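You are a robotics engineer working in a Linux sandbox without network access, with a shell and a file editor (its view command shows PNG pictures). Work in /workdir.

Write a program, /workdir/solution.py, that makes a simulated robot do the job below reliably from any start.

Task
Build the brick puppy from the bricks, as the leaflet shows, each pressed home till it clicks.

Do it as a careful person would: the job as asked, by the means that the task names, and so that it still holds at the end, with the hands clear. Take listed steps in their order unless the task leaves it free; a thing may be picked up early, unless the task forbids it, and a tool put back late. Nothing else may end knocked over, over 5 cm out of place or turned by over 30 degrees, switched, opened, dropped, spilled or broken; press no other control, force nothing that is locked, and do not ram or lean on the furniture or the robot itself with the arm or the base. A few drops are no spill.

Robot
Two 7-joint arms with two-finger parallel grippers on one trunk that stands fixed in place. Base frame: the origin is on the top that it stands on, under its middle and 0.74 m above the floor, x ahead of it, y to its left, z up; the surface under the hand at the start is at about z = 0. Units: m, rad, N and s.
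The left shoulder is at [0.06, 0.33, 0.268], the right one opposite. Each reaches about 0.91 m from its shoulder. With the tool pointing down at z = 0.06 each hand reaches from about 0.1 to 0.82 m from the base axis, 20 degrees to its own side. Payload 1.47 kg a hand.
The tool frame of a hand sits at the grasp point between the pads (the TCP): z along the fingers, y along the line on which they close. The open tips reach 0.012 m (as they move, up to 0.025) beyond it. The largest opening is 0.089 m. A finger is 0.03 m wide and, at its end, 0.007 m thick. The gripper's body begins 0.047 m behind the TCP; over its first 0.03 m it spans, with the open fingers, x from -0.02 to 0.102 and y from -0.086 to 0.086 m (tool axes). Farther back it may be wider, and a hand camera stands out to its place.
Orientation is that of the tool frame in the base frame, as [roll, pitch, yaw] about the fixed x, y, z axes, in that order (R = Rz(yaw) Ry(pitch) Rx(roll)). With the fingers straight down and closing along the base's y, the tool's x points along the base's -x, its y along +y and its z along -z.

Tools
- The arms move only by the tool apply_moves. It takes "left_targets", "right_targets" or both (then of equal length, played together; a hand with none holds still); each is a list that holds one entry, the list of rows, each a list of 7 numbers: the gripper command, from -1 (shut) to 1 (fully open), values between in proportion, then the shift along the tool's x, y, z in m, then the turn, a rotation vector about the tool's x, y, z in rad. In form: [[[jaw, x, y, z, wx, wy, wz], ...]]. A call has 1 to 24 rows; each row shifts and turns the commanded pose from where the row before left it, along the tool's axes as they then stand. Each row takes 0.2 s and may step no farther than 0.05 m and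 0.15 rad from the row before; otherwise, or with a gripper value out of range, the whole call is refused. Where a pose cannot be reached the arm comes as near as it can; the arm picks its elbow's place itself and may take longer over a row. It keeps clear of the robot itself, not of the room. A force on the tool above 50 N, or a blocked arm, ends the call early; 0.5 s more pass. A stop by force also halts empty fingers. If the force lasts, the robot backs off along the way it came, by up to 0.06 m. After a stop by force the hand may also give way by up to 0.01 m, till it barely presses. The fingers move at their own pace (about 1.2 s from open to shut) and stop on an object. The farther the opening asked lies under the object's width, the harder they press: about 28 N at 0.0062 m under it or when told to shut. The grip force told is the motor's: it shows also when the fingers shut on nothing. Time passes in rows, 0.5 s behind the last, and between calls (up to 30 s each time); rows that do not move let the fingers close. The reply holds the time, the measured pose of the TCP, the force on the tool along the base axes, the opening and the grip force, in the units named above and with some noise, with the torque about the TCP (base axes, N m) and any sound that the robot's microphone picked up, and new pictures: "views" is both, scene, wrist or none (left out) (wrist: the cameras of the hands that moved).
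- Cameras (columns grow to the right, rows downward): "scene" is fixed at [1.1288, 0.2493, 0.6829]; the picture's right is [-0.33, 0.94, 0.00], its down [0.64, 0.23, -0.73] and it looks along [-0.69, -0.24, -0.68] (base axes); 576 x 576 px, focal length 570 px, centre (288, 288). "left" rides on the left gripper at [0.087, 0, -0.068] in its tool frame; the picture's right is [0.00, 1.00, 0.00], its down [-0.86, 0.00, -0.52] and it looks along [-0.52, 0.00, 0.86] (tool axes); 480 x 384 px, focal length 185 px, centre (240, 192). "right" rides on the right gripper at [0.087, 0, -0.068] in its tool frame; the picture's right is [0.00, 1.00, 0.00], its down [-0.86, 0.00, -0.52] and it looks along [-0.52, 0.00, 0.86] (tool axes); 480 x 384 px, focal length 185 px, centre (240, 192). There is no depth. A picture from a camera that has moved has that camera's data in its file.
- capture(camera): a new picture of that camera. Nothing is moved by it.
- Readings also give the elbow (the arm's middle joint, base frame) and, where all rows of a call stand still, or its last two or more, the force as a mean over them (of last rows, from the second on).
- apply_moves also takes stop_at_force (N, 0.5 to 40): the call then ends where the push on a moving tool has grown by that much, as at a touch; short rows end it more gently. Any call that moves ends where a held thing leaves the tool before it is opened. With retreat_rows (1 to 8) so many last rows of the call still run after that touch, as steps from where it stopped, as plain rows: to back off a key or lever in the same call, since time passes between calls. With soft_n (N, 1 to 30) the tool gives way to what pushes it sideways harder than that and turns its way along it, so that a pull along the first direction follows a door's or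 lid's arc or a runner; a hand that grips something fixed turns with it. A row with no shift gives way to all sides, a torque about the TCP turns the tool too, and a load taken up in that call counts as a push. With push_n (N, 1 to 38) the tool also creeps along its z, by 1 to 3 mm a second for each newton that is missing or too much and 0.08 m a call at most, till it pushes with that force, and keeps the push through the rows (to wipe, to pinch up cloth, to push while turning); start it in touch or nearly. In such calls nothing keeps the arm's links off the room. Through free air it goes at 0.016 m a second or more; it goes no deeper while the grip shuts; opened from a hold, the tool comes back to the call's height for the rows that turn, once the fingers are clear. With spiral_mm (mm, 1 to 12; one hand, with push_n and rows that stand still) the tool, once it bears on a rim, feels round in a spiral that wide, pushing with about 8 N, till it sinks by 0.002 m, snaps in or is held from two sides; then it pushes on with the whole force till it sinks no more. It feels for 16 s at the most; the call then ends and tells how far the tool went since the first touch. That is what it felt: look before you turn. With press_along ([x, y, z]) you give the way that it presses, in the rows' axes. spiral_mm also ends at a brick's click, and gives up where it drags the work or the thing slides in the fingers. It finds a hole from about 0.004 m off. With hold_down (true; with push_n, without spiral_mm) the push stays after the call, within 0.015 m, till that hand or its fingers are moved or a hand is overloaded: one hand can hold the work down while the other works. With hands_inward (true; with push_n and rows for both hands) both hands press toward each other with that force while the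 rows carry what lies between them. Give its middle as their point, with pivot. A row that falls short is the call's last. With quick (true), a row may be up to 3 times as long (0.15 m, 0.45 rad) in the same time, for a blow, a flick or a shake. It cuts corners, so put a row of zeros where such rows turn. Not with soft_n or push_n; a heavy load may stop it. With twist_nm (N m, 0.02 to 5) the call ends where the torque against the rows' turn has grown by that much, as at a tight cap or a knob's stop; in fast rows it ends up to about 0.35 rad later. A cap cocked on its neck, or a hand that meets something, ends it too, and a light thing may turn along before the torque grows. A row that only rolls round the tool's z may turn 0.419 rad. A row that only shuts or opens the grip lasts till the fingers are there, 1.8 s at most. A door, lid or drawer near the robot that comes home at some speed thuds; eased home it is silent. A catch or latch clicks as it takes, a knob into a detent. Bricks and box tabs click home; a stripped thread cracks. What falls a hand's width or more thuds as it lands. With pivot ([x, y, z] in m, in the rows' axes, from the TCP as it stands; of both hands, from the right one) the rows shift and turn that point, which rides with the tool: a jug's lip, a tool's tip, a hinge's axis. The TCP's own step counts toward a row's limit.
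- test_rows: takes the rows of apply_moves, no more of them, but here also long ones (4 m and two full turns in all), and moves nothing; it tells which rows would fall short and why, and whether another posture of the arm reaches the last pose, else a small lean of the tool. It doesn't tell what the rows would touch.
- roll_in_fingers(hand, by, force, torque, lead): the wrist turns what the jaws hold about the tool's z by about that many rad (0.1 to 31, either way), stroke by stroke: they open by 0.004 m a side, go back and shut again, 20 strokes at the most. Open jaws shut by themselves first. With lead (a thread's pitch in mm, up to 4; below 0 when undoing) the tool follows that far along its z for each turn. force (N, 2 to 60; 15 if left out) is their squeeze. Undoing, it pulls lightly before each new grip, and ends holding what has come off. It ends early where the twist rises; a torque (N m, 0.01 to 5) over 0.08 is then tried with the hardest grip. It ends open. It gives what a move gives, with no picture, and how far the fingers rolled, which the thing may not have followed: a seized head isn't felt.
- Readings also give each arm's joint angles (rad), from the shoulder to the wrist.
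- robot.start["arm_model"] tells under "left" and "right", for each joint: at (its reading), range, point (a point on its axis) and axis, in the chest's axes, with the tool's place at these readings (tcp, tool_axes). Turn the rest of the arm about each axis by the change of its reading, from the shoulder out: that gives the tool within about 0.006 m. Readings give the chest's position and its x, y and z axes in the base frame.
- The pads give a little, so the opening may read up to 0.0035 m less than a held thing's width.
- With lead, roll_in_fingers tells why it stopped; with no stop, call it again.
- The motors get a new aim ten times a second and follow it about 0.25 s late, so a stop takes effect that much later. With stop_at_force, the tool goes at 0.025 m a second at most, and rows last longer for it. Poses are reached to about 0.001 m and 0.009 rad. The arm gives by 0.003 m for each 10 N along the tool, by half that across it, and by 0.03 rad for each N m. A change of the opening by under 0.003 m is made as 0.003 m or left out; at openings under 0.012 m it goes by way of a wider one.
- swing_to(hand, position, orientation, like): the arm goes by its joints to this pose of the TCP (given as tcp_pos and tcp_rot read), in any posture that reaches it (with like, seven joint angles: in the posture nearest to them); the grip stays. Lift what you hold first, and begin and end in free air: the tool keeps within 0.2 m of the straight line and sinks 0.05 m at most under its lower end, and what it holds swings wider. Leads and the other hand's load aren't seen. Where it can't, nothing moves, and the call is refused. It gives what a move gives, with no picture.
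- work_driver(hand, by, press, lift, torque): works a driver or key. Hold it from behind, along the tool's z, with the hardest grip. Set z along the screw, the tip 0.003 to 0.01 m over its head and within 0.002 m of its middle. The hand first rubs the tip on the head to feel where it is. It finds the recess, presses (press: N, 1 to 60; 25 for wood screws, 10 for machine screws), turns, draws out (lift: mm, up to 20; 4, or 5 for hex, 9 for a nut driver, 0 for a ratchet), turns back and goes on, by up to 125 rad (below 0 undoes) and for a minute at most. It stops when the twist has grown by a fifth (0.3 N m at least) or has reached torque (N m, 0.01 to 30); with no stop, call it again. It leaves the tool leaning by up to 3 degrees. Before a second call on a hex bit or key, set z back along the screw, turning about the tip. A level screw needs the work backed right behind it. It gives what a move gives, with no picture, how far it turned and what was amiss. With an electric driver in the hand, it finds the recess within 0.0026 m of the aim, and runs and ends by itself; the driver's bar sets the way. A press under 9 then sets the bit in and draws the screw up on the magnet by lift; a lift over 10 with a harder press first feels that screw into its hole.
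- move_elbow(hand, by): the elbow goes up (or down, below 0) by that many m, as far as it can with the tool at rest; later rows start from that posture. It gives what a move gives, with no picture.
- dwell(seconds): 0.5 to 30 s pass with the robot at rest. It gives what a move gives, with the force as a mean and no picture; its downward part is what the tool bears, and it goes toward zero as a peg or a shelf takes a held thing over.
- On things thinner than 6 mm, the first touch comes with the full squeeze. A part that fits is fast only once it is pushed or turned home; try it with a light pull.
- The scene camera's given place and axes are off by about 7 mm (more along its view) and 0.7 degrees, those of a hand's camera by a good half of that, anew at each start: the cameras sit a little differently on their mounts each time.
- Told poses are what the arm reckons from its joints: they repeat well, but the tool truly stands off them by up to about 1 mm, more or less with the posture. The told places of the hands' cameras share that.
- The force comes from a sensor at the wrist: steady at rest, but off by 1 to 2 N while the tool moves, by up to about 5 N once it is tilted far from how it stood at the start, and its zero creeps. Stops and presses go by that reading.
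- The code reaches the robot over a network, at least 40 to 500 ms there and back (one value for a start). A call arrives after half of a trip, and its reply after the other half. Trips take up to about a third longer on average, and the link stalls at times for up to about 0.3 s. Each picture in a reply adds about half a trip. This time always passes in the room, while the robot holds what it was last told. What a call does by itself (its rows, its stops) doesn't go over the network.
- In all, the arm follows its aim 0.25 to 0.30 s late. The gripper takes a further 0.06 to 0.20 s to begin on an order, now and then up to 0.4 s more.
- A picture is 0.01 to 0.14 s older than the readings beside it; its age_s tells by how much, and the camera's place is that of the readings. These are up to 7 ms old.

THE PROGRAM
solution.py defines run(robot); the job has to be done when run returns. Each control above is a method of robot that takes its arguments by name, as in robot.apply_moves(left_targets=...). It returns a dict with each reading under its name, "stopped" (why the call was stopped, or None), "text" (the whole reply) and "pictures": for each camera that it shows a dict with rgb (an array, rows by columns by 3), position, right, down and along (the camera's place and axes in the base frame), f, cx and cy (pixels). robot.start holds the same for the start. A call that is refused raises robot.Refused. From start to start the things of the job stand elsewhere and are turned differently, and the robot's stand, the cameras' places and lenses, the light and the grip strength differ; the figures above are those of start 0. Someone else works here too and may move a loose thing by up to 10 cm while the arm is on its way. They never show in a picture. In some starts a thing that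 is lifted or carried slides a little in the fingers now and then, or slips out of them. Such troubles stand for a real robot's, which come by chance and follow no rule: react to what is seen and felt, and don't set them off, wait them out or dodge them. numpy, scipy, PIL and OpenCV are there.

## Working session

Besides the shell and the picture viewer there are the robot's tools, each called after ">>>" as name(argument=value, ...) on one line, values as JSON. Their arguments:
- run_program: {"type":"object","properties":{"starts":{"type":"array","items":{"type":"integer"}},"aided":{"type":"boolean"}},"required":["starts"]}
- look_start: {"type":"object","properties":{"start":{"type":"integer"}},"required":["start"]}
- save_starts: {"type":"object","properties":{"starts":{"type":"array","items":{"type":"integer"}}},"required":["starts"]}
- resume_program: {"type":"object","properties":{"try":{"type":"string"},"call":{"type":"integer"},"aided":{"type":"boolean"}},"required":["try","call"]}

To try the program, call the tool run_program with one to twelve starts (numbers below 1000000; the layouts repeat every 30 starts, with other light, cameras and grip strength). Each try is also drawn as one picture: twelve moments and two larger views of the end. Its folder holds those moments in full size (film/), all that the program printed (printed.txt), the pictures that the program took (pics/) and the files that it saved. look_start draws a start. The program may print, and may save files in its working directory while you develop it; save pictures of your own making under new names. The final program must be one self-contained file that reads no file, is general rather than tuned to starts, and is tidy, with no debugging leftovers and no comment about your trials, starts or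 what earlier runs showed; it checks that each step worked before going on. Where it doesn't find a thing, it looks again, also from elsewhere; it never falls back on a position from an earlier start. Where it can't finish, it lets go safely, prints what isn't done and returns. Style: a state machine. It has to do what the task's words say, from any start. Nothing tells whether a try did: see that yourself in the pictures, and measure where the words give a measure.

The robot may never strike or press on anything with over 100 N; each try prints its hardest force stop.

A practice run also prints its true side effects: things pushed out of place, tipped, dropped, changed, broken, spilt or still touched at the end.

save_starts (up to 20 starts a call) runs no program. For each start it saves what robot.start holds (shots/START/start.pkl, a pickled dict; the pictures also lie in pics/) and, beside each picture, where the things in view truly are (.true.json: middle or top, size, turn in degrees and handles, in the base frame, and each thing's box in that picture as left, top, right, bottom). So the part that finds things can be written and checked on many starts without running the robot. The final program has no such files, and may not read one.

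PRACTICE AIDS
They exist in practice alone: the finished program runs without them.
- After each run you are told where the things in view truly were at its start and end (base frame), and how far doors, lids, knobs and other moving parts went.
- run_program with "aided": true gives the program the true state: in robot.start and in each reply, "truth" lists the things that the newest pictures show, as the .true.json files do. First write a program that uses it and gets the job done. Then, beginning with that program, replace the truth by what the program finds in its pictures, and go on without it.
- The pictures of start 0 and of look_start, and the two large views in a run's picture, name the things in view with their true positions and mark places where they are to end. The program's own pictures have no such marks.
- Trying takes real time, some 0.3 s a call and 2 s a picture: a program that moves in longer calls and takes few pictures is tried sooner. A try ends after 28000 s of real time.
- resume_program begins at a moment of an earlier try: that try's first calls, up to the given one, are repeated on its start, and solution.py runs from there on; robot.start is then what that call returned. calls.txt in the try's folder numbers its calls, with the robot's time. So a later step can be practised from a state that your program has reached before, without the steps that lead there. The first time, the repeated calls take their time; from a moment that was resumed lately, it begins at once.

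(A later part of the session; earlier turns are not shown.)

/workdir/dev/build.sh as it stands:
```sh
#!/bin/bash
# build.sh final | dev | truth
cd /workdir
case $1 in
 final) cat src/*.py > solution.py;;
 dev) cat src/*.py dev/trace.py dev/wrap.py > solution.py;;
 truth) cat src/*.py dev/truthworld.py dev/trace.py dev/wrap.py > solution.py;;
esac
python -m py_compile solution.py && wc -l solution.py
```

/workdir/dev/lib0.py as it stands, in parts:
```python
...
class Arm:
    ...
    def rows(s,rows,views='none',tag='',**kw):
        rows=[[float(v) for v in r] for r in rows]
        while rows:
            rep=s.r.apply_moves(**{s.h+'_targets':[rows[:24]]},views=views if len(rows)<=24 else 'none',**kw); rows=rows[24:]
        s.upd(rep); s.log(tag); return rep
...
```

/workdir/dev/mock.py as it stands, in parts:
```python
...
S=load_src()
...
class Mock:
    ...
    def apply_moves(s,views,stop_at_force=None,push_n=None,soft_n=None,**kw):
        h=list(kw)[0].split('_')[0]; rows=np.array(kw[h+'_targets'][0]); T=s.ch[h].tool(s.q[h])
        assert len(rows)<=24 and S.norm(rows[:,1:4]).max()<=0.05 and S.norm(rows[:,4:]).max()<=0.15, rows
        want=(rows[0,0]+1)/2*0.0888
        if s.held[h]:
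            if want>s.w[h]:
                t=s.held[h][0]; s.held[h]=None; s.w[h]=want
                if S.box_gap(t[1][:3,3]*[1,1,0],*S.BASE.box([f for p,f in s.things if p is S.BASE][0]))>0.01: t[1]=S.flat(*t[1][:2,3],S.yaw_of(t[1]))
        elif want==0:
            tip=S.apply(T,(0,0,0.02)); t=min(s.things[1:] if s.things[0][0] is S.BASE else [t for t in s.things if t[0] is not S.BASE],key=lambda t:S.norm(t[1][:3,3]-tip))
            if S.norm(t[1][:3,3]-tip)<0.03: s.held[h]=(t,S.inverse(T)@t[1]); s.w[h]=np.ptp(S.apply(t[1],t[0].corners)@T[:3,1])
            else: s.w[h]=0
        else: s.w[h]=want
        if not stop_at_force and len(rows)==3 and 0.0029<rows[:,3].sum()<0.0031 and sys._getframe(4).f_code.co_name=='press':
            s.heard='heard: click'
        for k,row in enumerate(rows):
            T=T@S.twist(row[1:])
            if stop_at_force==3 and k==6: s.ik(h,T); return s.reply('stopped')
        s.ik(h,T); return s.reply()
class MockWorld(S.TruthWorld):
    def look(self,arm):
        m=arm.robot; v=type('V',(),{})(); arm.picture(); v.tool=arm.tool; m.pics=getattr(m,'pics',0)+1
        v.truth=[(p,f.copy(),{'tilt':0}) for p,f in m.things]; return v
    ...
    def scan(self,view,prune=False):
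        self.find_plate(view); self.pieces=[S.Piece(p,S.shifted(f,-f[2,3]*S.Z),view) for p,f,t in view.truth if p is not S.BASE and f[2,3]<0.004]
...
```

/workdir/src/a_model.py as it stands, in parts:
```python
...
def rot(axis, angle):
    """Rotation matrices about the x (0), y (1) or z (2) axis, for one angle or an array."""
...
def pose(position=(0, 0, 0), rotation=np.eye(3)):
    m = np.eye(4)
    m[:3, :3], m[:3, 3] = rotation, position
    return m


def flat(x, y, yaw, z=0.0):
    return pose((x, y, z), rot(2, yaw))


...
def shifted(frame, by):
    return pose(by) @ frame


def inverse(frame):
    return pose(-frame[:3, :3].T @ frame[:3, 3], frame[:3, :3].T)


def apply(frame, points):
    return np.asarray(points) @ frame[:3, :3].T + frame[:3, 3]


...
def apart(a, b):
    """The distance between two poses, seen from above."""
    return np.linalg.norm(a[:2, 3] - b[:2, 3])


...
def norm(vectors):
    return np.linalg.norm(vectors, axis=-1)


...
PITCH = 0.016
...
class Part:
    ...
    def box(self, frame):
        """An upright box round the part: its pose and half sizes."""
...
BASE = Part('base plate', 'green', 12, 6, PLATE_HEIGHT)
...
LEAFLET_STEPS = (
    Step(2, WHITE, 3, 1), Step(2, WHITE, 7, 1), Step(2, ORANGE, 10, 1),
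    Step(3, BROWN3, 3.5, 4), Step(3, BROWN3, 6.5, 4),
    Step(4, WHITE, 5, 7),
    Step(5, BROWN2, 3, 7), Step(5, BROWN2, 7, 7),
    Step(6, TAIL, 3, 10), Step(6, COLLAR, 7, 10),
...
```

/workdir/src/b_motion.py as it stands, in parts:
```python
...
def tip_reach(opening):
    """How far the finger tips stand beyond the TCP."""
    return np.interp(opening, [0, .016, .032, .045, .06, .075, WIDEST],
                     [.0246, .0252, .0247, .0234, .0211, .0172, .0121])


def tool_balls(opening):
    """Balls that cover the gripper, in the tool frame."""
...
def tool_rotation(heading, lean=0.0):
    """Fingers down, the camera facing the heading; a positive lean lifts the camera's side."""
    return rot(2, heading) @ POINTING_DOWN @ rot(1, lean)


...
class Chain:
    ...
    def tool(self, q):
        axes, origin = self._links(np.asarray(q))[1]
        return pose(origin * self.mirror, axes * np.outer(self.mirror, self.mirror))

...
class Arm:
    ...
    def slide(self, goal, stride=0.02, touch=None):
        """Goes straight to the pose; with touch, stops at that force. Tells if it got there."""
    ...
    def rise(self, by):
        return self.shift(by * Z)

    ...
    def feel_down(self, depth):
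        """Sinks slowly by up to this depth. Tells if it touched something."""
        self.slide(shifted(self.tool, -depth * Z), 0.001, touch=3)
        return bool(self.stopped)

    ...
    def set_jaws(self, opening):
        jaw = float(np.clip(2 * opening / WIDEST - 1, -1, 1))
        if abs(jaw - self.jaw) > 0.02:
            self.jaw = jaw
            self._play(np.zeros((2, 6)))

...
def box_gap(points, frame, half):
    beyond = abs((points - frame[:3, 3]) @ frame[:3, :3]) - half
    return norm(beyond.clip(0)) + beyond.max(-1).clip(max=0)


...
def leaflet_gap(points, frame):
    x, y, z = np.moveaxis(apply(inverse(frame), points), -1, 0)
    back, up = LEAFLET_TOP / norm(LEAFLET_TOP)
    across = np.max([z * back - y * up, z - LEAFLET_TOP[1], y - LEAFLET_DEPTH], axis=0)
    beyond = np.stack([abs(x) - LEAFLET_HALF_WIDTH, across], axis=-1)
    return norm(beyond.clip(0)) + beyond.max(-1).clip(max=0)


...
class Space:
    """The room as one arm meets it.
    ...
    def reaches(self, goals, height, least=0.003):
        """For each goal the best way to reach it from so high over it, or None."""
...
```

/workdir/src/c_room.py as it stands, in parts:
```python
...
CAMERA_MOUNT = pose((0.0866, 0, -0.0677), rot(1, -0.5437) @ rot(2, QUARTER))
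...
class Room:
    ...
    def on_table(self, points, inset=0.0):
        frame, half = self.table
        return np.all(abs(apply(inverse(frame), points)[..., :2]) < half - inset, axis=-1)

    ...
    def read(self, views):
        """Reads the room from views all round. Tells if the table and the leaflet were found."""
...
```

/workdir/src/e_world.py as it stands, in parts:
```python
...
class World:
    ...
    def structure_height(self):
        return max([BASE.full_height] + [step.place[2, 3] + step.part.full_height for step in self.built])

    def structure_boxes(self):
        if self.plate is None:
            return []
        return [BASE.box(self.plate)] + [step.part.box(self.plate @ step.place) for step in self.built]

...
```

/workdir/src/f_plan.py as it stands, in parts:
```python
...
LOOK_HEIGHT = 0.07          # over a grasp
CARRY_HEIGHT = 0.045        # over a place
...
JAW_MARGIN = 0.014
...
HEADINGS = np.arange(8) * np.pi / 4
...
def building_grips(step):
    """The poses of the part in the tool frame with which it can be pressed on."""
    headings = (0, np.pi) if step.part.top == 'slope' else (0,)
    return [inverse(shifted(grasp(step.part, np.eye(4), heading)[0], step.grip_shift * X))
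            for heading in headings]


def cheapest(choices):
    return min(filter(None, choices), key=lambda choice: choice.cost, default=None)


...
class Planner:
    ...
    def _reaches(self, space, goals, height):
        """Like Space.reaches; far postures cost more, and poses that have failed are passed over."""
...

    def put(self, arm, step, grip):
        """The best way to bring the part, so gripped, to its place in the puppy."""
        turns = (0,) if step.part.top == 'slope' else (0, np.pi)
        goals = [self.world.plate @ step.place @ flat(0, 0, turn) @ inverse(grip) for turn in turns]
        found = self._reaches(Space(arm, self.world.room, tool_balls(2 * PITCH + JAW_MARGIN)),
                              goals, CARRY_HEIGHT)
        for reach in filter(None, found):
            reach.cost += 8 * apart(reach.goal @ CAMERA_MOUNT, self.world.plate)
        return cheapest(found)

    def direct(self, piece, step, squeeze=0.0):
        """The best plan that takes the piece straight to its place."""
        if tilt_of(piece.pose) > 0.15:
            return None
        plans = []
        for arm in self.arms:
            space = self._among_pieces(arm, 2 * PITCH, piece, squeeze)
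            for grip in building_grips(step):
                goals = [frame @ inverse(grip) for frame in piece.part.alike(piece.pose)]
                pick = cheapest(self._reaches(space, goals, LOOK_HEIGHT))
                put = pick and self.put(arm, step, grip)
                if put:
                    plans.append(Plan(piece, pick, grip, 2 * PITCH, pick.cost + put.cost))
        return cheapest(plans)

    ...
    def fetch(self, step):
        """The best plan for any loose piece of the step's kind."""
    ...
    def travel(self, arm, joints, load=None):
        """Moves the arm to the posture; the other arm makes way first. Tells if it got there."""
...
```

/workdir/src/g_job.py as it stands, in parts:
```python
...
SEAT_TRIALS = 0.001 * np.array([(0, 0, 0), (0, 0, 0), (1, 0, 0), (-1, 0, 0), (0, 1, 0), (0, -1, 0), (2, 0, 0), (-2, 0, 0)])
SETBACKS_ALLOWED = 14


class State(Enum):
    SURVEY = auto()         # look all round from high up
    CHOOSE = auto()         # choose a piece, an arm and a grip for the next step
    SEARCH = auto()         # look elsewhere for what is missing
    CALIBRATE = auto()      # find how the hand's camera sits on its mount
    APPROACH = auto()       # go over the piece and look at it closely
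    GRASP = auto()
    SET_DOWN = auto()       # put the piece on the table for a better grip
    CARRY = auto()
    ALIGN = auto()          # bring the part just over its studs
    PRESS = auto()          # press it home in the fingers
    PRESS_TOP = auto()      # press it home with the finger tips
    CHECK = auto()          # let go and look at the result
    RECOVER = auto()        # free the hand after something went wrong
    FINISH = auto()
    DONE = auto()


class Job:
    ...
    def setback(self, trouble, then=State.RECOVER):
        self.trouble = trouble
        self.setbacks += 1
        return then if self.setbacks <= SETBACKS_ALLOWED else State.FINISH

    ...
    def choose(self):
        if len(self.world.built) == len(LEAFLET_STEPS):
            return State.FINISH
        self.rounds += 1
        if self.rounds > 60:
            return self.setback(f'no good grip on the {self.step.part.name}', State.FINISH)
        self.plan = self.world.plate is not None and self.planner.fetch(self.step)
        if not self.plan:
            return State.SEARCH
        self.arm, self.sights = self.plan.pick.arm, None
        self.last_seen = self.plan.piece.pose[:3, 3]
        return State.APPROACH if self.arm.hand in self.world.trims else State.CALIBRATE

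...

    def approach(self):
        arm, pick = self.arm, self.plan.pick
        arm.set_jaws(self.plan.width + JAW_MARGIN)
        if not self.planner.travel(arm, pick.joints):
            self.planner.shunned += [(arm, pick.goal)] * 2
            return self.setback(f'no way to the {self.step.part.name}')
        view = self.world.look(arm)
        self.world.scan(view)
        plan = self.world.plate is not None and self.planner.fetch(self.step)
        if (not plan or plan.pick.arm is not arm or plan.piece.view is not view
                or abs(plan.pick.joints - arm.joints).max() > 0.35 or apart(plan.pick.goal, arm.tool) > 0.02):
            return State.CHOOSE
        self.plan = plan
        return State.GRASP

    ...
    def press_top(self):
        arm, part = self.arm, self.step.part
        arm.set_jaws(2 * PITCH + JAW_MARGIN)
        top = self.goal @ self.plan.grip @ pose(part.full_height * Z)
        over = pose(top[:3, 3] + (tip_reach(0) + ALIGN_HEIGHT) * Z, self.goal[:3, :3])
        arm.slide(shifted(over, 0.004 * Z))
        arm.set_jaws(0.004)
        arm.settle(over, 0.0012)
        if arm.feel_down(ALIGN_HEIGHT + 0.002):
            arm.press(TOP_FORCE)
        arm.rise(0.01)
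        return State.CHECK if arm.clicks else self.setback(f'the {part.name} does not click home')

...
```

```bash
cd /workdir; export OMP_NUM_THREADS=1; python - <<'E'
s=open('src/f_plan.py').read()
old=s[s.index('    def put(self'):s.index('    def direct(self')]
new='''    def put(self, arm, step, grip, plate_shift=(0, 0, 0)):
        """The best way to bring the part, so gripped, to its place in the puppy."""
        plate = shifted(self.world.plate, plate_shift)
        turns = (0,) if step.part.top == 'slope' else (0, np.pi)
        goals = [plate @ step.place @ flat(0, 0, turn) @ inverse(grip) for turn in turns]
        found = self._reaches(Space(arm, self.world.room, tool_balls(2 * PITCH + JAW_MARGIN)),
                              goals, CARRY_HEIGHT)
        for reach in filter(None, found):
            reach.cost += 8 * apart(reach.goal @ CAMERA_MOUNT, plate)
        return cheapest(found)

    def buildable(self, plate_shift=(0, 0, 0)):
        """Whether the places still to fill are all in reach."""
        return all(any(self.put(arm, step, grip, plate_shift)
                       for arm in self.arms for grip in building_grips(step))
                   for step in LEAFLET_STEPS[len(self.world.built):])

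    def plate_drag(self):
        """A pose with the shut fingers just over the plate, and a shift that brings it into reach."""
        world = self.world

        def crowding(shift):
            frame, half = BASE.box(shifted(world.plate, shift))
            return sum(max(0.0, 0.06 - box_gap(piece.pose[:3, 3], frame, half)) for piece in world.pieces)

        shifts = [rot(2, heading) @ X * length for heading in HEADINGS for length in (0.045, 0.07, 0.1, 0.14)]
        spots = [(x, y, BASE.full_height + tip_reach(0) + 0.008) for x in (-0.08, 0, 0.08) for y in (-0.04, 0, 0.04)]
        goals = [pose(spot, tool_rotation(heading)) for spot in apply(world.plate, spots) for heading in HEADINGS]
        for shift in sorted(shifts, key=lambda shift: norm(shift) + 3 * crowding(shift)):
            corners = apply(shifted(world.plate, shift), BASE.corners)
            if not (world.room.on_table(corners, 0.02).all() and leaflet_gap(corners, world.room.leaflet).min() > 0.03
                    and self.buildable(0.6 * shift) and self.buildable(shift)):
                continue
            touches = []
            for arm in self.arms:
                starts = self._reaches(Space(arm, world.room, tool_balls(0), world.structure_boxes()),
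                                       goals, world.structure_height() + 0.02)
                ends = Space(arm, world.room, tool_balls(0)).reaches([shifted(g, shift) for g in goals], 0.0)
                touches += [start for start, end in zip(starts, ends)
                            if start and end and abs(start.joints - end.joints).max() < 1]
            if touches:
                return min(touches, key=lambda touch: touch.cost + 30 * apart(touch.goal, world.plate)), shift
        return None, None

'''
s=s.replace(old,new)
open('src/f_plan.py','w').write(s)

s=open('src/g_job.py').read()
s=s.replace("    APPROACH = auto() ","    DRAG_PLATE = auto()     # draw the base plate to where the arms can build on it\n    APPROACH = auto() ")
s=s.replace('''        self.plan = self.world.plate is not None and self.planner.fetch(self.step)
        if not self.plan:
            return State.SEARCH
''','''        if self.world.plate is None:
            return State.SEARCH
        if not self.planner.buildable():
            return State.DRAG_PLATE
        self.plan = self.planner.fetch(self.step)
        if not self.plan:
            return State.SEARCH
''')
s=s.replace('''    def approach(self):''','''    def drag_plate(self):
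        touch, shift = self.planner.plate_drag()
        if touch is None:
            return self.setback('the base plate is out of reach', State.FINISH)
        arm = self.arm = touch.arm
        if arm.hand not in self.world.trims:
            return State.CALIBRATE
        arm.set_jaws(SHUT_TIPS)
        if not (self.planner.travel(arm, touch.joints) and arm.slide(touch.goal, 0.005, touch=5)
                and arm.feel_down(0.014)):
            self.planner.shunned += [(arm, touch.goal)] * 2
            return self.setback('the base plate could not be drawn into reach')
        arm.shift(-0.002 * Z)
        arm.shift(shift, 0.006)
        self.world.plate = shifted(self.world.plate, shift)
        return State.RECOVER

    def approach(self):''')
s=s.replace("        arm.set_jaws(0.004)\n","        arm.set_jaws(SHUT_TIPS)\n")
s=s.replace("SETBACKS_ALLOWED = 14\n","SHUT_TIPS = 0.004            # the opening for pressing with the finger tips\nSETBACKS_ALLOWED = 14\n")
s=s.replace('''        arm.set_jaws(self.plan.width + JAW_MARGIN)
        arm.rise(LOOK_HEIGHT)
        self.world.scan(self.world.look(arm))
        return State.CHOOSE

    def finish''','''        if arm.jaw == -1:
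            arm.set_jaws(self.plan.width + JAW_MARGIN)
        arm.rise(max(0.0, self.world.structure_height() + LOOK_HEIGHT + 0.02 - arm.tool[2, 3]))
        self.world.scan(self.world.look(arm))
        return State.CHOOSE

    def finish''')
open('src/g_job.py','w').write(s)
s=open('dev/mock.py').read()
s=s.replace("        for k,row in enumerate(rows):\n","""        if sys._getframe(5).f_code.co_name=='drag_plate' and S.norm(rows[0,1:3])>0.002 or sys._getframe(4).f_code.co_name=='drag_plate' and S.norm(rows[0,1:3])>0.002:
            for t in s.things:
                if t[0] is S.BASE or t[1][2,3]>0.004: t[1]=S.shifted(t[1],T[:3,:3]@rows[:,1:4].sum(0))
            print('drag',T[:3,:3]@rows[:,1:4].sum(0))
        for k,row in enumerate(rows):
""").replace("sys._getframe(5).f_code.co_name=='drag_plate' and S.norm(rows[0,1:3])>0.002 or ","")
open('dev/mock.py','w').write(s)
E
(timeout 260 python dev/mock.py 21 28 29 > /tmp/m1 2>&1 & timeout 260 python dev/mock.py 27 25 > /tmp/m2 2>&1; wait); cat /tmp/m1 /tmp/m2 | grep -v "puppy is built" | cut -c1-220; bash dev/build.sh truth
```

```text
drag [ 0.   -0.14 -0.  ]
21 built 14 calls 374 swings 89 pics 89 cal ['right', 'left'] approaches 15 ['5 white 2x2 brick 0.25'] 12 s
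28 built 14 calls 364 swings 73 pics 90 cal ['left', 'right'] approaches 16 ['2 orange 2x2 brick-0.60', '4 brown 2x3 brick-0.60'] 9 s
29 built 14 calls 395 swings 89 pics 90 cal ['left'] approaches 18 ['7 brown 2x2 brick-0.45', '8 white slope-0.25', '10 brown 2x4 brick 0.25', '12 beige slope-0.60'] 32 s
drag [ 0.07 -0.   -0.  ]
setback at call 233 : no way to the white slope
setback at call 235 : no way to the white slope
27 built 14 calls 386 swings 86 pics 93 cal ['right', 'left'] approaches 18 ['4 brown 2x3 brick-0.45', '8 white slope-0.60'] 17 s
25 built 14 calls 398 swings 84 pics 94 cal ['right', 'left'] approaches 18 ['2 orange 2x2 brick-0.45', '7 brown 2x2 brick-0.25', '9 red 2x2 plate-0.60', '11 black 2x4 brick-0.25'] 13 s
1597 solution.py
```

>>> run_program(starts=[32,33,51,34], aided=true)

```text
start 32: the program ran to its end; ended at 887 s after 688 calls; force stops 14, the hardest at 75 N; side effects: none; picture: runs/015_start32/film.png
truly, at the start (base frame, m): green base plate middle [0.382, 0.183, 0.005], turned 45.0 degrees; white two-by-two brick middle [0.478, 0.077, 0.012], turned 71.0 degrees; white two-by-two brick middle [0.235, -0.09, 0.012], turned -53.0 degrees; orange two-by-two brick middle [0.151, -0.041, 0.012], turned 24.0 degrees; brown two-by-three brick middle [0.243, 0.231, 0.012], turned -47.0 degrees; brown two-by-three brick middle [0.149, 0.255, 0.012], turned 18.0 degrees; white two-by-two brick middle [0.288, 0.485, 0.012], turned 140.0 degrees; brown two-by-two brick middle [0.335, 0.349, 0.012], turned 138.0 degrees; brown two-by-two brick middle [0.519, 0.13, 0.012], turned 43.0 degrees; white two-by-two sloped brick middle [0.274, 0.025, 0.012], turned -2.0 degrees; red two-by-two building plate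 middle [0.391, 0.534, 0.005], turned 75.0 degrees; brown two-by-four brick middle [0.551, 0.257, 0.012], turned 10.0 degrees; black two-by-four brick middle [0.523, 0.397, 0.012], turned -118.0 degrees; beige two-by-two sloped brick middle [0.355, 0.437, 0.012], turned 48.0 degrees; brown two-by-two building tile middle [0.501, 0.304, 0.003], turned -122.0 degrees; leaflet middle [0.539, -0.062, 0.133], turned -134.0 degrees
truly, at the end (base frame, m): green base plate middle [0.526, 0.32, 0.005], turned 134.0 degrees; white two-by-two brick middle [0.56, 0.286, 0.018], turned 44.0 degrees; white two-by-two brick middle [0.515, 0.332, 0.018], turned 44.0 degrees; orange two-by-two brick middle [0.482, 0.366, 0.018], turned 134.0 degrees; brown two-by-three brick middle [0.554, 0.292, 0.037], turned 134.0 degrees; brown two-by-three brick middle [0.521, 0.326, 0.037], turned 134.0 degrees; white two-by-two brick middle [0.538, 0.309, 0.057], turned 134.0 degrees; brown two-by-two brick middle [0.515, 0.332, 0.057], turned 44.0 degrees; brown two-by-two brick middle [0.56, 0.286, 0.057], turned 134.0 degrees; white two-by-two sloped brick middle [0.56, 0.286, 0.076], turned 134.0 degrees; red two-by-two building plate middle [0.515, 0.331, 0.069], turned -46.0 degrees; brown two-by-four brick middle [0.515, 0.331, 0.082], turned -45.0 degrees; black two-by-four brick middle [0.526, 0.32, 0.101], turned 45.0 degrees; beige two-by-two sloped brick middle [0.504, 0.343, 0.101], turned 135.0 degrees; brown two-by-two building tile middle [0.526, 0.32, 0.113], turned -135.0 degrees; leaflet middle [0.539, -0.062, 0.133], turned -134.0 degrees
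setback at call 156 : the brown 2x3 brick was not gripped squarely
setback at call 656 : the brown tile does not click home
setback at call 659 : the brown tile could not be set down
setback at call 661 : the brown tile could not be set down
setback at call 663 : the brown tile could not be set down
setback at call 665 : the brown tile could not be set down
setback at call 667 : the brown tile could not be set down
setback at call 669 : the brown tile could not be set down
setback at call 671 : the brown tile could not be set down
setback at call 673 : the brown tile could not be set down
setback at call 675 : the brown tile could not be set down
setback at call 677 : the brown tile could not be set down
setback at call 679 : the brown tile could not be set down
setback at call 681 : the brown tile could not be set down
setback at call 683 : the brown tile could not be set down
setback at call 685 : the brown tile could not be set down
Not done, as the brown tile could not be set down. Still to put on: brown tile (step 9).
real 1927 s, cpu 34 s

start 33: the program ran to its end; ended at 869 s after 682 calls; force stops 0; side effects: none; picture: runs/015_start33/film.png
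truly, at the start (base frame, m): green base plate middle [0.313, -0.034, 0.005], turned 96.0 degrees; white two-by-two brick middle [0.437, 0.111, 0.012], turned 157.0 degrees; white two-by-two brick middle [0.259, -0.31, 0.012], turned 134.0 degrees; orange two-by-two brick middle [0.423, -0.156, 0.012], turned -122.0 degrees; brown two-by-three brick middle [0.138, -0.011, 0.012], turned 166.0 degrees; brown two-by-three brick middle [0.157, -0.112, 0.012], turned 119.0 degrees; white two-by-two brick middle [0.414, -0.001, 0.012], turned -38.0 degrees; brown two-by-two brick middle [0.15, -0.432, 0.012], turned 78.0 degrees; brown two-by-two brick middle [0.308, 0.359, 0.012], turned 111.0 degrees; white two-by-two sloped brick middle [0.424, -0.222, 0.012], turned 139.0 degrees; red two-by-two building plate middle [0.528, 0.248, 0.005], turned 57.0 degrees; brown two-by-four brick middle [0.204, 0.288, 0.012], turned -169.0 degrees; black two-by-four brick middle [0.437, 0.221, 0.012], turned -105.0 degrees; beige two-by-two sloped brick middle [0.136, 0.155, 0.012], turned -99.0 degrees; brown two-by-two building tile middle [0.33, 0.139, 0.003], turned -142.0 degrees; leaflet middle [0.6, -0.069, 0.133], turned -84.0 degrees
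truly, at the end (base frame, m): green base plate middle [0.305, -0.026, 0.005], turned 96.0 degrees; white two-by-two brick middle [0.303, -0.01, 0.018], turned 6.0 degrees; white two-by-two brick middle [0.306, -0.042, 0.057], turned -174.0 degrees; orange two-by-two brick middle [0.298, 0.038, 0.018], turned -84.0 degrees; brown two-by-three brick middle [0.304, -0.018, 0.037], turned 96.0 degrees; brown two-by-three brick middle [0.309, -0.066, 0.037], turned -84.0 degrees; white two-by-two brick middle [0.31, -0.074, 0.018], turned -174.0 degrees; brown two-by-two brick middle [0.303, -0.01, 0.057], turned 6.0 degrees; brown two-by-two brick middle [0.31, -0.074, 0.057], turned 96.0 degrees; white two-by-two sloped brick middle [0.31, -0.074, 0.076], turned 96.0 degrees; red two-by-two building plate middle [0.303, -0.01, 0.069], turned -174.0 degrees; brown two-by-four brick middle [0.303, -0.01, 0.082], turned 96.0 degrees; black two-by-four brick middle [0.305, -0.026, 0.101], turned -174.0 degrees; beige two-by-two sloped brick middle [0.302, 0.005, 0.102], turned 96.0 degrees; brown two-by-two building tile middle [0.305, -0.026, 0.112], turned -174.0 degrees; leaflet middle [0.6, -0.069, 0.133], turned -84.0 degrees
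setback at call 116 : the white 2x2 brick was not gripped squarely
The puppy is built.
real 1658 s, cpu 40 s

start 51: the program ran to its end; ended at 881 s after 604 calls; force stops 0; side effects: none; picture: runs/015_start51/film.png
truly, at the start (base frame, m): green base plate middle [0.284, 0.283, 0.005], turned 138.0 degrees; white two-by-two brick middle [0.503, 0.578, 0.012], turned 75.0 degrees; white two-by-two brick middle [0.349, 0.046, 0.012], turned -50.0 degrees; orange two-by-two brick middle [0.062, -0.1, 0.012], turned -67.0 degrees; brown two-by-three brick middle [0.35, 0.446, 0.012], turned -109.0 degrees; white two-by-two brick middle [0.387, 0.165, 0.012], turned 117.0 degrees; brown two-by-two brick middle [0.422, 0.226, 0.012], turned 42.0 degrees; white two-by-two sloped brick middle [0.233, -0.063, 0.012], turned -74.0 degrees; red two-by-two building plate middle [0.406, 0.337, 0.005], turned -13.0 degrees; brown two-by-four brick middle [0.609, 0.374, 0.012], turned -140.0 degrees; black two-by-four brick middle [0.731, 0.447, 0.012], turned 164.0 degrees; beige two-by-two sloped brick middle [0.506, 0.427, 0.012], turned 122.0 degrees; brown two-by-two building tile middle [0.552, 0.193, 0.003], turned 39.0 degrees; leaflet middle [0.62, -0.036, 0.133], turned -133.0 degrees
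truly, at the end (base frame, m): green base plate middle [0.28, 0.16, 0.005], turned 139.0 degrees; white two-by-two brick middle [0.292, 0.15, 0.057], turned 49.0 degrees; white two-by-two brick middle [0.316, 0.128, 0.018], turned 139.0 degrees; orange two-by-two brick middle [0.231, 0.202, 0.018], turned -41.0 degrees; brown two-by-three brick middle [0.274, 0.165, 0.037], turned 139.0 degrees; brown two-by-three brick middle [0.31, 0.134, 0.037], turned -41.0 degrees; white two-by-two brick middle [0.268, 0.171, 0.018], turned -41.0 degrees; brown two-by-two brick middle [0.268, 0.171, 0.057], turned -131.0 degrees; brown two-by-two brick middle [0.316, 0.129, 0.057], turned -131.0 degrees; white two-by-two sloped brick middle [0.316, 0.129, 0.076], turned 139.0 degrees; brown two-by-four brick middle [0.268, 0.17, 0.082], turned 139.0 degrees; black two-by-four brick middle [0.28, 0.16, 0.101], turned -131.0 degrees; beige two-by-two sloped brick middle [0.256, 0.181, 0.102], turned 139.0 degrees; brown two-by-two building tile middle [0.28, 0.16, 0.112], turned 49.0 degrees; leaflet middle [0.62, -0.036, 0.133], turned -133.0 degrees
setback at call 188 : the brown 2x3 brick was not gripped squarely
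setback at call 331 : no way to the brown 2x2 brick
setback at call 337 : no way to the brown 2x2 brick
setback at call 341 : no way to the brown 2x2 brick
setback at call 346 : no way to the brown 2x2 brick
The puppy is built.
real 1622 s, cpu 37 s

start 34: the program ran to its end; ended at 1067 s after 584 calls; force stops 0; side effects: none; picture: runs/015_start34/film.png
truly, at the start (base frame, m): green base plate middle [0.49, 0.164, 0.005], turned 113.0 degrees; white two-by-two brick middle [0.68, -0.131, 0.012], turned 64.0 degrees; white two-by-two brick middle [0.461, -0.13, 0.012], turned 23.0 degrees; orange two-by-two brick middle [0.175, 0.051, 0.012], turned -48.0 degrees; brown two-by-three brick middle [0.33, 0.113, 0.012], turned -162.0 degrees; brown two-by-three brick middle [0.314, -0.072, 0.012], turned 96.0 degrees; white two-by-two brick middle [0.831, 0.221, 0.012], turned 14.0 degrees; brown two-by-two brick middle [0.256, 0.039, 0.012], turned 1.0 degrees; brown two-by-two brick middle [0.612, -0.077, 0.012], turned 81.0 degrees; white two-by-two sloped brick middle [0.24, 0.139, 0.012], turned -37.0 degrees; red two-by-two building plate middle [0.31, 0.057, 0.005], turned 8.0 degrees; brown two-by-four brick middle [0.556, -0.184, 0.012], turned -13.0 degrees; black two-by-four brick middle [0.692, -0.023, 0.012], turned 59.0 degrees; beige two-by-two sloped brick middle [0.683, 0.233, 0.012], turned -162.0 degrees; brown two-by-two building tile middle [0.498, 0.009, 0.003], turned 72.0 degrees; leaflet middle [0.56, -0.325, 0.133], turned 178.0 degrees
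truly, at the end (base frame, m): green base plate middle [0.484, 0.154, 0.005], turned 113.0 degrees; white two-by-two brick middle [0.503, 0.11, 0.018], turned -67.0 degrees; white two-by-two brick middle [0.477, 0.169, 0.018], turned -157.0 degrees; orange two-by-two brick middle [0.459, 0.213, 0.018], turned -67.0 degrees; brown two-by-three brick middle [0.481, 0.161, 0.037], turned -67.0 degrees; brown two-by-three brick middle [0.499, 0.117, 0.037], turned -67.0 degrees; white two-by-two brick middle [0.49, 0.139, 0.057], turned -67.0 degrees; brown two-by-two brick middle [0.503, 0.11, 0.057], turned 113.0 degrees; brown two-by-two brick middle [0.477, 0.169, 0.057], turned -67.0 degrees; white two-by-two sloped brick middle [0.502, 0.11, 0.076], turned 113.0 degrees; brown two-by-four brick middle [0.478, 0.169, 0.082], turned -67.0 degrees; black two-by-four brick middle [0.484, 0.154, 0.101], turned -157.0 degrees; beige two-by-two sloped brick middle [0.471, 0.183, 0.102], turned 113.0 degrees; brown two-by-two building tile middle [0.484, 0.154, 0.112], turned 113.0 degrees; leaflet middle [0.56, -0.325, 0.133], turned 178.0 degrees
The puppy is built.
real 1925 s, cpu 30 s
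```

```bash
cd /workdir; cat > dev/nv.sh <<'E'
#!/bin/bash
# nv.sh run from to : compact notes between two calls
awk -v a=$2 -v b=$3 '/^  #/{n=substr($1,2)+0} n>=a && n<=b' /workdir/runs/$1*/notes.txt | sed 's/apply //; s/\["stopped in row \([0-9]*\)[^:]*: \(.\{0,45\}\).*/STOP \1 \2/; s/the force on the tool changed by as much as w/touch/; s/{.stop_at_force.: \([0-9]*\)}/t\1/; s/ cpu [0-9]*//; s/,//g; s/right/R/; s/left/L/; s/0\.\([0-9]\{3\}\)/.\1/g' | cut -c1-170
E
chmod +x dev/nv.sh; dev/nv.sh 015_start32 150 157; echo; dev/nv.sh 015_start32 560 600 | tail -32; echo ...; dev/nv.sh 015_start32 650 662; grep -c "STATE PRESS " runs/015*/notes.txt; grep -h "SLID\|TILTED\|leaves\|thud\|left the" runs/015*/notes.txt | cut -c1-200 | head -20
```

```text
  #150 swing R 208.1  [.4602 .0253 .2801] F [0.1 -0.2 0.1] w .0464 
  #151 swing R 210.1  [.2433 .2303 .1032] F [0.3 -0.3 0.0] w .0464 
  #152 R 211.6  [.2425 .2316 .1033] F [0.4 -0.2 0.1] w .0464 
STATE GRASP 3 brown 2x3 brick 
  #153 R 212.9  [.2435 .2303 .0678] F [0.2 -0.3 0.3] w .0464 
  #154 R 214.9 t6 [.243 .2308 .0361] F [0.0 -0.4 0.1] w .0464 
  #155 R 215.7  [.2434 .2312 .0329] F [0.1 -0.4 0.2] w .0464 
  #156 R 217.5  [.2435 .2312 .0328] F [0.1 -0.6 0.3] w 0.0 
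SETBACK the brown 2x3 brick was not gripped squarely
STATE RECOVER 3 brown 2x3 brick 
  #157 R 219.1  [.2435 .2312 .0327] F [0.2 -0.6 0.1] w .0461 

  #575 L 757.6  [.3759 .1917 .146] F [-0.2 0.2 -2.4] w .0316 
  #576 L 758.4  [.376 .1918 .1459] F [0.0 0.4 -2.2] w .0316 
  #577 L 759.2  [.377 .1915 .1458] F [-0.1 0.0 -2.5] w .0316 
  #578 L 760.0  [.377 .1915 .1462] F [0.0 0.0 -2.4] w .0316 
  #579 L 763.0 t3 [.3772 .1917 .1383] F [0.0 -0.1 -0.6] w .0316 STOP 12 touch
  #580 L 764.2  [.3764 .1918 .138] F [0.5 0.0 2.7] w .0316 
  #581 L 765.4  [.3764 .1918 .1379] F [-0.8 -1.2 8.3] w .0316 
  #582 L 766.6  [.3764 .1918 .1378] F [-1.6 -0.5 14.0] w .0316 
  #583 L 767.6  [.3761 .1916 .1377] F [-1.0 2.2 17.3] w .0316 
  #584 L 768.6  [.3762 .1917 .1377] F [-2.2 0.3 19.6] w .0316 
  #585 L 770.4  [.3762 .1918 .1379] F [0.4 0.1 -0.5] w .0316 
  #586 L 771.2  [.3755 .192 .1417] F [-0.2 0.0 -2.2] w .0316 
  #587 L 772.0  [.3758 .1919 .1423] F [-0.1 0.1 -2.3] w .0316 
HELD brown tile [ 0.  -0.5 27.4] tilt 0 
STATE ALIGN 13 brown tile 
  #588 L 773.0  [.3757 .1919 .1449] F [0.0 0.1 -2.3] w .0316 
  #589 L 773.8  [.3757 .1919 .1448] F [-0.1 0.2 -2.3] w .0316 
HELD brown tile [ 0.  -0.6 28. ] tilt 0 
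STATE PRESS 13 brown tile 
  #590 L 774.8  [.3767 .1929 .1464] F [0.0 0.2 -2.4] w .0316 
  #591 L 777.8 t3 [.3772 .1925 .138] F [0.0 0.0 -0.5] w .0316 STOP 12 touch
  #592 L 779.0  [.3761 .1928 .138] F [0.7 0.1 2.7] w .0316 
  #593 L 780.3  [.3763 .1926 .138] F [-2.2 1.5 9.6] w .0316 
  #594 L 781.5  [.3761 .1928 .1379] F [-1.4 -0.6 14.0] w .0316 
  #595 L 782.5  [.3759 .1926 .1379] F [-0.7 1.6 17.5] w .0316 
  #596 L 783.5  [.376 .1927 .1379] F [-2.2 0.2 19.5] w .0316 
  #597 L 785.5  [.375 .193 .138] F [-0.3 0.4 -2.1] w .0316 
  #598 L 786.3  [.3747 .1932 .1431] F [0.3 0.2 -2.4] w .0316 
  #599 L 787.1  [.3748 .1931 .1431] F [-0.1 0.2 -2.3] w .0316 
HELD brown tile [ 0.1 -0.7 28.2] tilt 0 
STATE ALIGN 13 brown tile 
  #600 L 788.1  [.3756 .1929 .1455] F [0.1 0.2 -2.4] w .0316 
...
  #650 L 846.0 t3 [.3737 .1954 .138] F [0.1 0.1 -0.6] w .0316 STOP 11 touch
  #651 L 847.2  [.3729 .1957 .1379] F [0.4 0.4 3.2] w .0316 
  #652 L 848.4  [.3729 .1958 .1379] F [-1.0 -1.2 8.5] w .0316 
  #653 L 849.6  [.3728 .1956 .1378] F [-1.2 1.5 14.3] w .0316 
  #654 L 850.6  [.3727 .1957 .1378] F [-1.8 -0.1 17.6] w .0316 
  #655 L 852.5  [.3722 .1961 .1377] F [0.4 -0.1 -0.6] w .0316 
  #656 L 853.3  [.3717 .1962 .1425] F [0.3 0.3 -2.4] w .0316 
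SETBACK the brown tile does not click home
STATE RECOVER 13 brown tile 
  #657 L 854.1  [.3716 .1963 .1583] F [0.1 -0.1 -2.3] w .0316 
STATE SET_DOWN 13 brown tile 
  #658 swing L 855.3  [.4282 .2082 .165] F [0.0 0.1 -2.4] w .0316 
  #659 swing L 857.0  [.5054 .2758 .1382] F [-0.4 1.7 1.4] w .0316 ['stops so far: 1 the hardest at 75 N' 'stopped (left hand): the force on the tool passed its limit at 
SETBACK the brown tile could not be set down
STATE RECOVER 13 brown tile 
  #660 L 857.8  [.5038 .2731 .1563] F [0.1 0.1 -2.3] w .0316 ['stops so far: 1 the hardest at 75 N']
STATE SET_DOWN 13 brown tile 
  #661 swing L 859.0  [.5226 .2963 .1382] F [-1.5 0.7 3.0] w .0316 ['stops so far: 2 the hardest at 75 N' 'stopped (left hand): the force on the tool passed its limit at 
SETBACK the brown tile could not be set down
STATE RECOVER 13 brown tile 
  #662 L 859.9  [.5226 .2952 .1566] F [0.3 0.2 -2.2] w .0316 ['stops so far: 2 the hardest at 75 N']
STATE SET_DOWN 13 brown tile 
runs/015_start32/notes.txt:23
runs/015_start33/notes.txt:17
runs/015_start34/notes.txt:18
runs/015_start51/notes.txt:16
HELD brown 2x3 brick [ 0.5  0.6 32.6] tilt 0 SLID
HELD brown 2x2 brick [ 0.3 -0.6 34.6] tilt 0 SLID
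  #522 apply left 691.1  [0.402, 0.2118, 0.1377] F [0.7, -0.2, 1.3] w 0.0029 ['stopped in row 8 (left hand): the held thing left the tool; the commanded pose is now the measured one']
HELD red 2x2 plate [ 1.5 -0.6 26.8] tilt 0 SLID
  #678 apply right 864.5  [0.3055, -0.0251, 0.1492] F [-0.6, 0.3, -0.7] w 0.004 ['stopped in row 1 (right hand): the held thing left the tool; the commanded pose is now the measured one']
HELD white 2x2 brick [ 0.5 -0.9 33.6] tilt 0 SLID
HELD white 2x2 brick [-1.2  0.4 33. ] tilt 0 SLID
  #580 apply left 1059.8  [0.4849, 0.1534, 0.1492] F [-0.3, 0.0, -0.6] w 0.004 ['stopped in row 1 (left hand): the held thing left the tool; the commanded pose is now the measured one']
  #34 apply right 72.2  [0.2833, 0.2578, 0.0353] F [-0.2, -0.1, 1.1] w 0.004 ['stopped in row 5 (right hand): the held thing left the tool; the commanded pose is now the measured one']
  #41 apply right 87.7  [0.2847, 0.1595, 0.035] F [0.1, -0.9, 1.5] w 0.0026 ['stopped in row 17 (right hand): the held thing left the tool; the commanded pose is now the measured one']
HELD white 2x2 brick [ 1.  -0.3 33. ] tilt 0 SLID
HELD brown 2x3 brick [-1.7  1.  32.9] tilt 0 SLID
HELD white slope [-1.5  0.3 33.1] tilt 0 SLID
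HELD brown 2x4 brick [-1.5  0.1 33.3] tilt 0 SLID
  #527 apply left 774.2  [0.281, 0.1564, 0.1379] F [0.3, 0.5, 1.4] w 0.0 ['stopped in row 5 (left hand): the held thing left the tool; the commanded pose is now the measured one']
  #528 apply left 775.0  [0.2807, 0.1567, 0.1478] F [0.4, 0.4, 0.8] w 0.004 ['stopped in row 1 (left hand): the held thing left the tool; the commanded pose is now the measured one']
  #600 apply left 874.8  [0.2802, 0.1584, 0.1496] F [0.4, 0.8, 0.7] w 0.004 ['stopped in row 1 (left hand): the held thing left the tool; the commanded pose is now the measured one']
```

```bash
cd /workdir; dev/nv.sh 015_start32 478 566 | grep -v "^STATE \(CHOOSE\|APPROACH\)" | cut -c1-130 | awk 'NR<=200' | grep -n "" | sed -n '1,200p' | cut -d: -f2- | awk '/STATE|HELD|STOP|click|F .[^ ]* [^ ]* [0-9][0-9]|swing/' ; echo; dev/nv.sh 015_start32 136 150; dev/nv.sh 015_start33 110 119; dev/nv.sh 015_start51 180 190
```

```text
  #478 L 631.6 t3 [0.38 .1882 .1256] F [-0.3 -0.1 0.2] w .0316 STOP 8 touch
  #481 L 635.2  [.3794 .1882 .1226] F [0.6 -1.5 9.6] w .0316 ['heard: click']
STATE CHECK 11 black 2x4 brick 
  #486 swing L 643.6  [.3572 .4392 .103] F [0.0 0.0 -0.4] w .0464 
STATE GRASP 12 beige slope 
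HELD beige slope [ 3.3 -0.5 32.6] tilt 0 
STATE CARRY 12 beige slope 
  #494 swing L 654.0  [.404 .2138 .167] F [-0.2 0.2 -0.1] w .0316 
HELD beige slope [ 3.2 -0.9 32.7] tilt 0 
STATE ALIGN 12 beige slope 
HELD beige slope [ 2.3 -0.7 32.3] tilt 0 
STATE PRESS 12 beige slope 
  #504 L 664.5 t3 [.4036 .2135 .126] F [-0.5 0.3 0.0] w .0316 STOP 8 touch
  #508 L 669.4  [.4036 .2142 .1226] F [-0.5 0.9 15.1] w .0316 
  #509 L 670.4  [.4035 .2142 .1226] F [0.5 0.8 16.7] w .0316 
  #510 L 671.2  [.4038 .2141 .1229] F [-0.8 -1.1 18.5] w .0316 
STATE PRESS_TOP 12 beige slope 
  #516 L 681.2 t3 [.4021 .2113 .138] F [-0.1 0.3 0.1] w .0029 STOP 12 touch
  #519 L 686.1  [.402 .2116 .137] F [-1.5 1.4 14.1] w 0.0 
  #520 L 687.3  [.402 .2118 .1369] F [-1.3 -0.4 18.6] w 0.0 
  #521 L 688.5  [.4022 .2119 .1367] F [-1.5 2.5 23.5] w 0.0 ['heard: click']
STATE CHECK 12 beige slope 
  #527 swing L 698.2  [.5013 .3038 .0977] F [0.1 0.4 -0.4] w .0461 
STATE GRASP 13 brown tile 
  #531 L 704.9 t3 [.501 .304 .0234] F [0.0 0.1 -0.5] w .0461 STOP 10 touch
HELD brown tile [ 0.6 -0.2 27.5] tilt 0 
STATE CARRY 13 brown tile 
  #536 swing L 710.8  [.4482 .216 .181] F [0.1 0.2 -0.7] w .0316 
  #537 swing L 713.3  [.3796 .1906 .1815] F [0.0 0.1 -0.5] w .0316 
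HELD brown tile [-0.3 -0.6 27.8] tilt 0 
STATE ALIGN 13 brown tile 
HELD brown tile [ 0.6 -0.7 27.9] tilt 0 
HELD brown tile [ 0.6 -0.5 27.7] tilt 0 
STATE PRESS 13 brown tile 
  #547 L 724.3 t3 [.3794 .1903 0.14] F [0.1 0.2 -0.2] w .0316 STOP 10 touch
  #550 L 727.9  [.3788 .1901 .1384] F [-0.8 -1.0 11.7] w .0316 
  #551 L 729.1  [.3787 .1898 .1382] F [-1.1 1.6 17.5] w .0316 
  #552 L 730.1  [.3785 0.19 .1382] F [-0.3 -0.4 18.3] w .0316 
HELD brown tile [ 0.5 -0.3 27.5] tilt 0 
STATE ALIGN 13 brown tile 
HELD brown tile [ 0.3 -0.4 27.7] tilt 0 
STATE PRESS 13 brown tile 
  #558 L 739.5 t3 [.3793 .1899 .138] F [0.1 0.1 -0.6] w .0316 STOP 12 touch
  #561 L 743.1  [.378 .1898 .1379] F [-1.2 1.9 14.2] w .0316 
  #562 L 744.1  [.3779 0.19 .1379] F [-1.5 -0.2 17.3] w .0316 
  #563 L 745.1  [.378 0.19 .1379] F [-2.2 0.1 19.3] w .0316 
HELD brown tile [ 0.6 -0.7 27.5] tilt 0 
STATE ALIGN 13 brown tile 

  #136 L 187.1  [.4262 .2275 .0481] F [-0.1 0.3 -0.4] w .0316 
  #137 L 187.9  [.427 .2277 .0481] F [-0.4 0.1 -0.6] w .0316 
  #138 L 188.7  [.427 .2277 .0481] F [0.0 0.2 -0.5] w .0316 
HELD orange 2x2 brick [ 0.2 -0.1 32.7] tilt 0 
STATE PRESS 2 orange 2x2 brick 
  #139 L 191.1 t3 [.4268 .2276 .0426] F [-0.3 0.4 0.3] w .0316 STOP 8 touch
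  #140 L 192.3  [.427 .2276 .0424] F [-0.9 0.4 5.8] w .0316 
  #141 L 193.5  [.427 .2276 .0421] F [-1.7 1.0 10.0] w .0316 
  #142 L 194.7  [.4264 .2276 .0399] F [-1.3 0.9 11.4] w .0316 
  #143 L 195.9  [.4265 .2276 .0394] F [-0.8 1.0 17.1] w .0316 ['heard: click']
  #144 L 197.5  [.4265 .2276 .0395] F [-0.1 0.6 0.2] w .0316 
STATE CHECK 2 orange 2x2 brick 
  #145 L 198.9  [.4265 .2276 .0394] F [-0.1 0.4 -0.2] w .0464 
  #146 L 200.1  [.4269 .2274 .0947] F [0.0 0.7 -0.3] w .0464 
  #147 L 200.9  [.4269 .2274 .0944] F [-0.2 0.4 -0.5] w .0464 
STATE CHOOSE 3 brown 2x3 brick 
STATE APPROACH 3 brown 2x3 brick 
  #148 swing L 203.4  [.4556 .3556 .2175] F [-0.1 0.2 -0.1] w .0464 
  #149 swing L 205.3  [.3919 .4709 .3485] F [0.0 0.2 -0.4] w .0464 
  #150 swing R 208.1  [.4602 .0253 .2801] F [0.1 -0.2 0.1] w .0464 
  #110 L 145.0  [.3182 -.0804 .0948] F [-0.4 -0.2 0.1] w .0456 
STATE CHOOSE 1 white 2x2 brick 
STATE APPROACH 1 white 2x2 brick 
  #111 swing L 147.1  [.4367 .1122 .1027] F [-0.2 -0.2 0.1] w .0456 
  #112 L 147.9  [.4369 .1114 .1025] F [-0.1 -0.2 0.1] w .0456 
STATE GRASP 1 white 2x2 brick 
  #113 L 149.1  [.4372 .1106 .0688] F [-0.3 -0.4 0.1] w .0456 
  #114 L 151.1 t6 [.4369 .1103 .0358] F [-0.3 -0.1 0.1] w .0456 
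  #115 L 151.9  [.4371 .1113 .0328] F [0.2 0.0 0.1] w .0456 
  #116 L 153.7  [.4368 .1114 .0324] F [0.2 0.0 0.2] w 0.0 
SETBACK the white 2x2 brick was not gripped squarely
STATE RECOVER 1 white 2x2 brick 
  #117 L 155.5  [.4368 .1114 .0333] F [-0.4 0.3 -0.1] w .0464 
  #118 L 157.1  [.4366 .1119 .1194] F [-0.2 0.0 0.0] w .0464 
  #119 L 157.9  [.4369 .1117 .1192] F [-0.1 -0.1 0.1] w .0464 
STATE CHOOSE 1 white 2x2 brick 
STATE APPROACH 1 white 2x2 brick 
  #180 swing L 277.4  [.2923 .2723 .2202] F [0.4 0.4 0.7] w .0465 
  #181 swing L 279.4  [.2442 .408 .3478] F [0.6 0.5 0.7] w .0465 
  #182 swing R 280.9  [.3214 .0574 .2601] F [-0.4 -0.3 -0.2] w .0465 
  #183 swing R 282.4  [.154 .0978 .1021] F [-0.4 -0.3 0.0] w .0465 
  #184 R 283.3  [.154 .0979 .1024] F [-0.6 -0.2 0.2] w .0465 
STATE GRASP 3 brown 2x3 brick 
  #185 R 284.7  [.154 .0983 .0688] F [-0.4 -0.4 0.1] w .0465 
  #186 R 287.0 t6 [.1538 .0971 .0365] F [-0.2 -0.1 0.2] w .0465 
  #187 R 287.9  [.1543 .0985 .0322] F [-0.6 -0.3 0.4] w .0465 
  #188 R 289.7  [.1542 .0982 .0319] F [-0.4 -0.3 0.3] w 0.0 
SETBACK the brown 2x3 brick was not gripped squarely
STATE RECOVER 3 brown 2x3 brick 
  #189 R 291.6  [.1542 .0982 .0319] F [-0.7 -0.4 0.0] w .0455 
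  #190 R 293.3  [.1541 .0988 .1206] F [-0.7 -0.6 0.2] w .0455 
```

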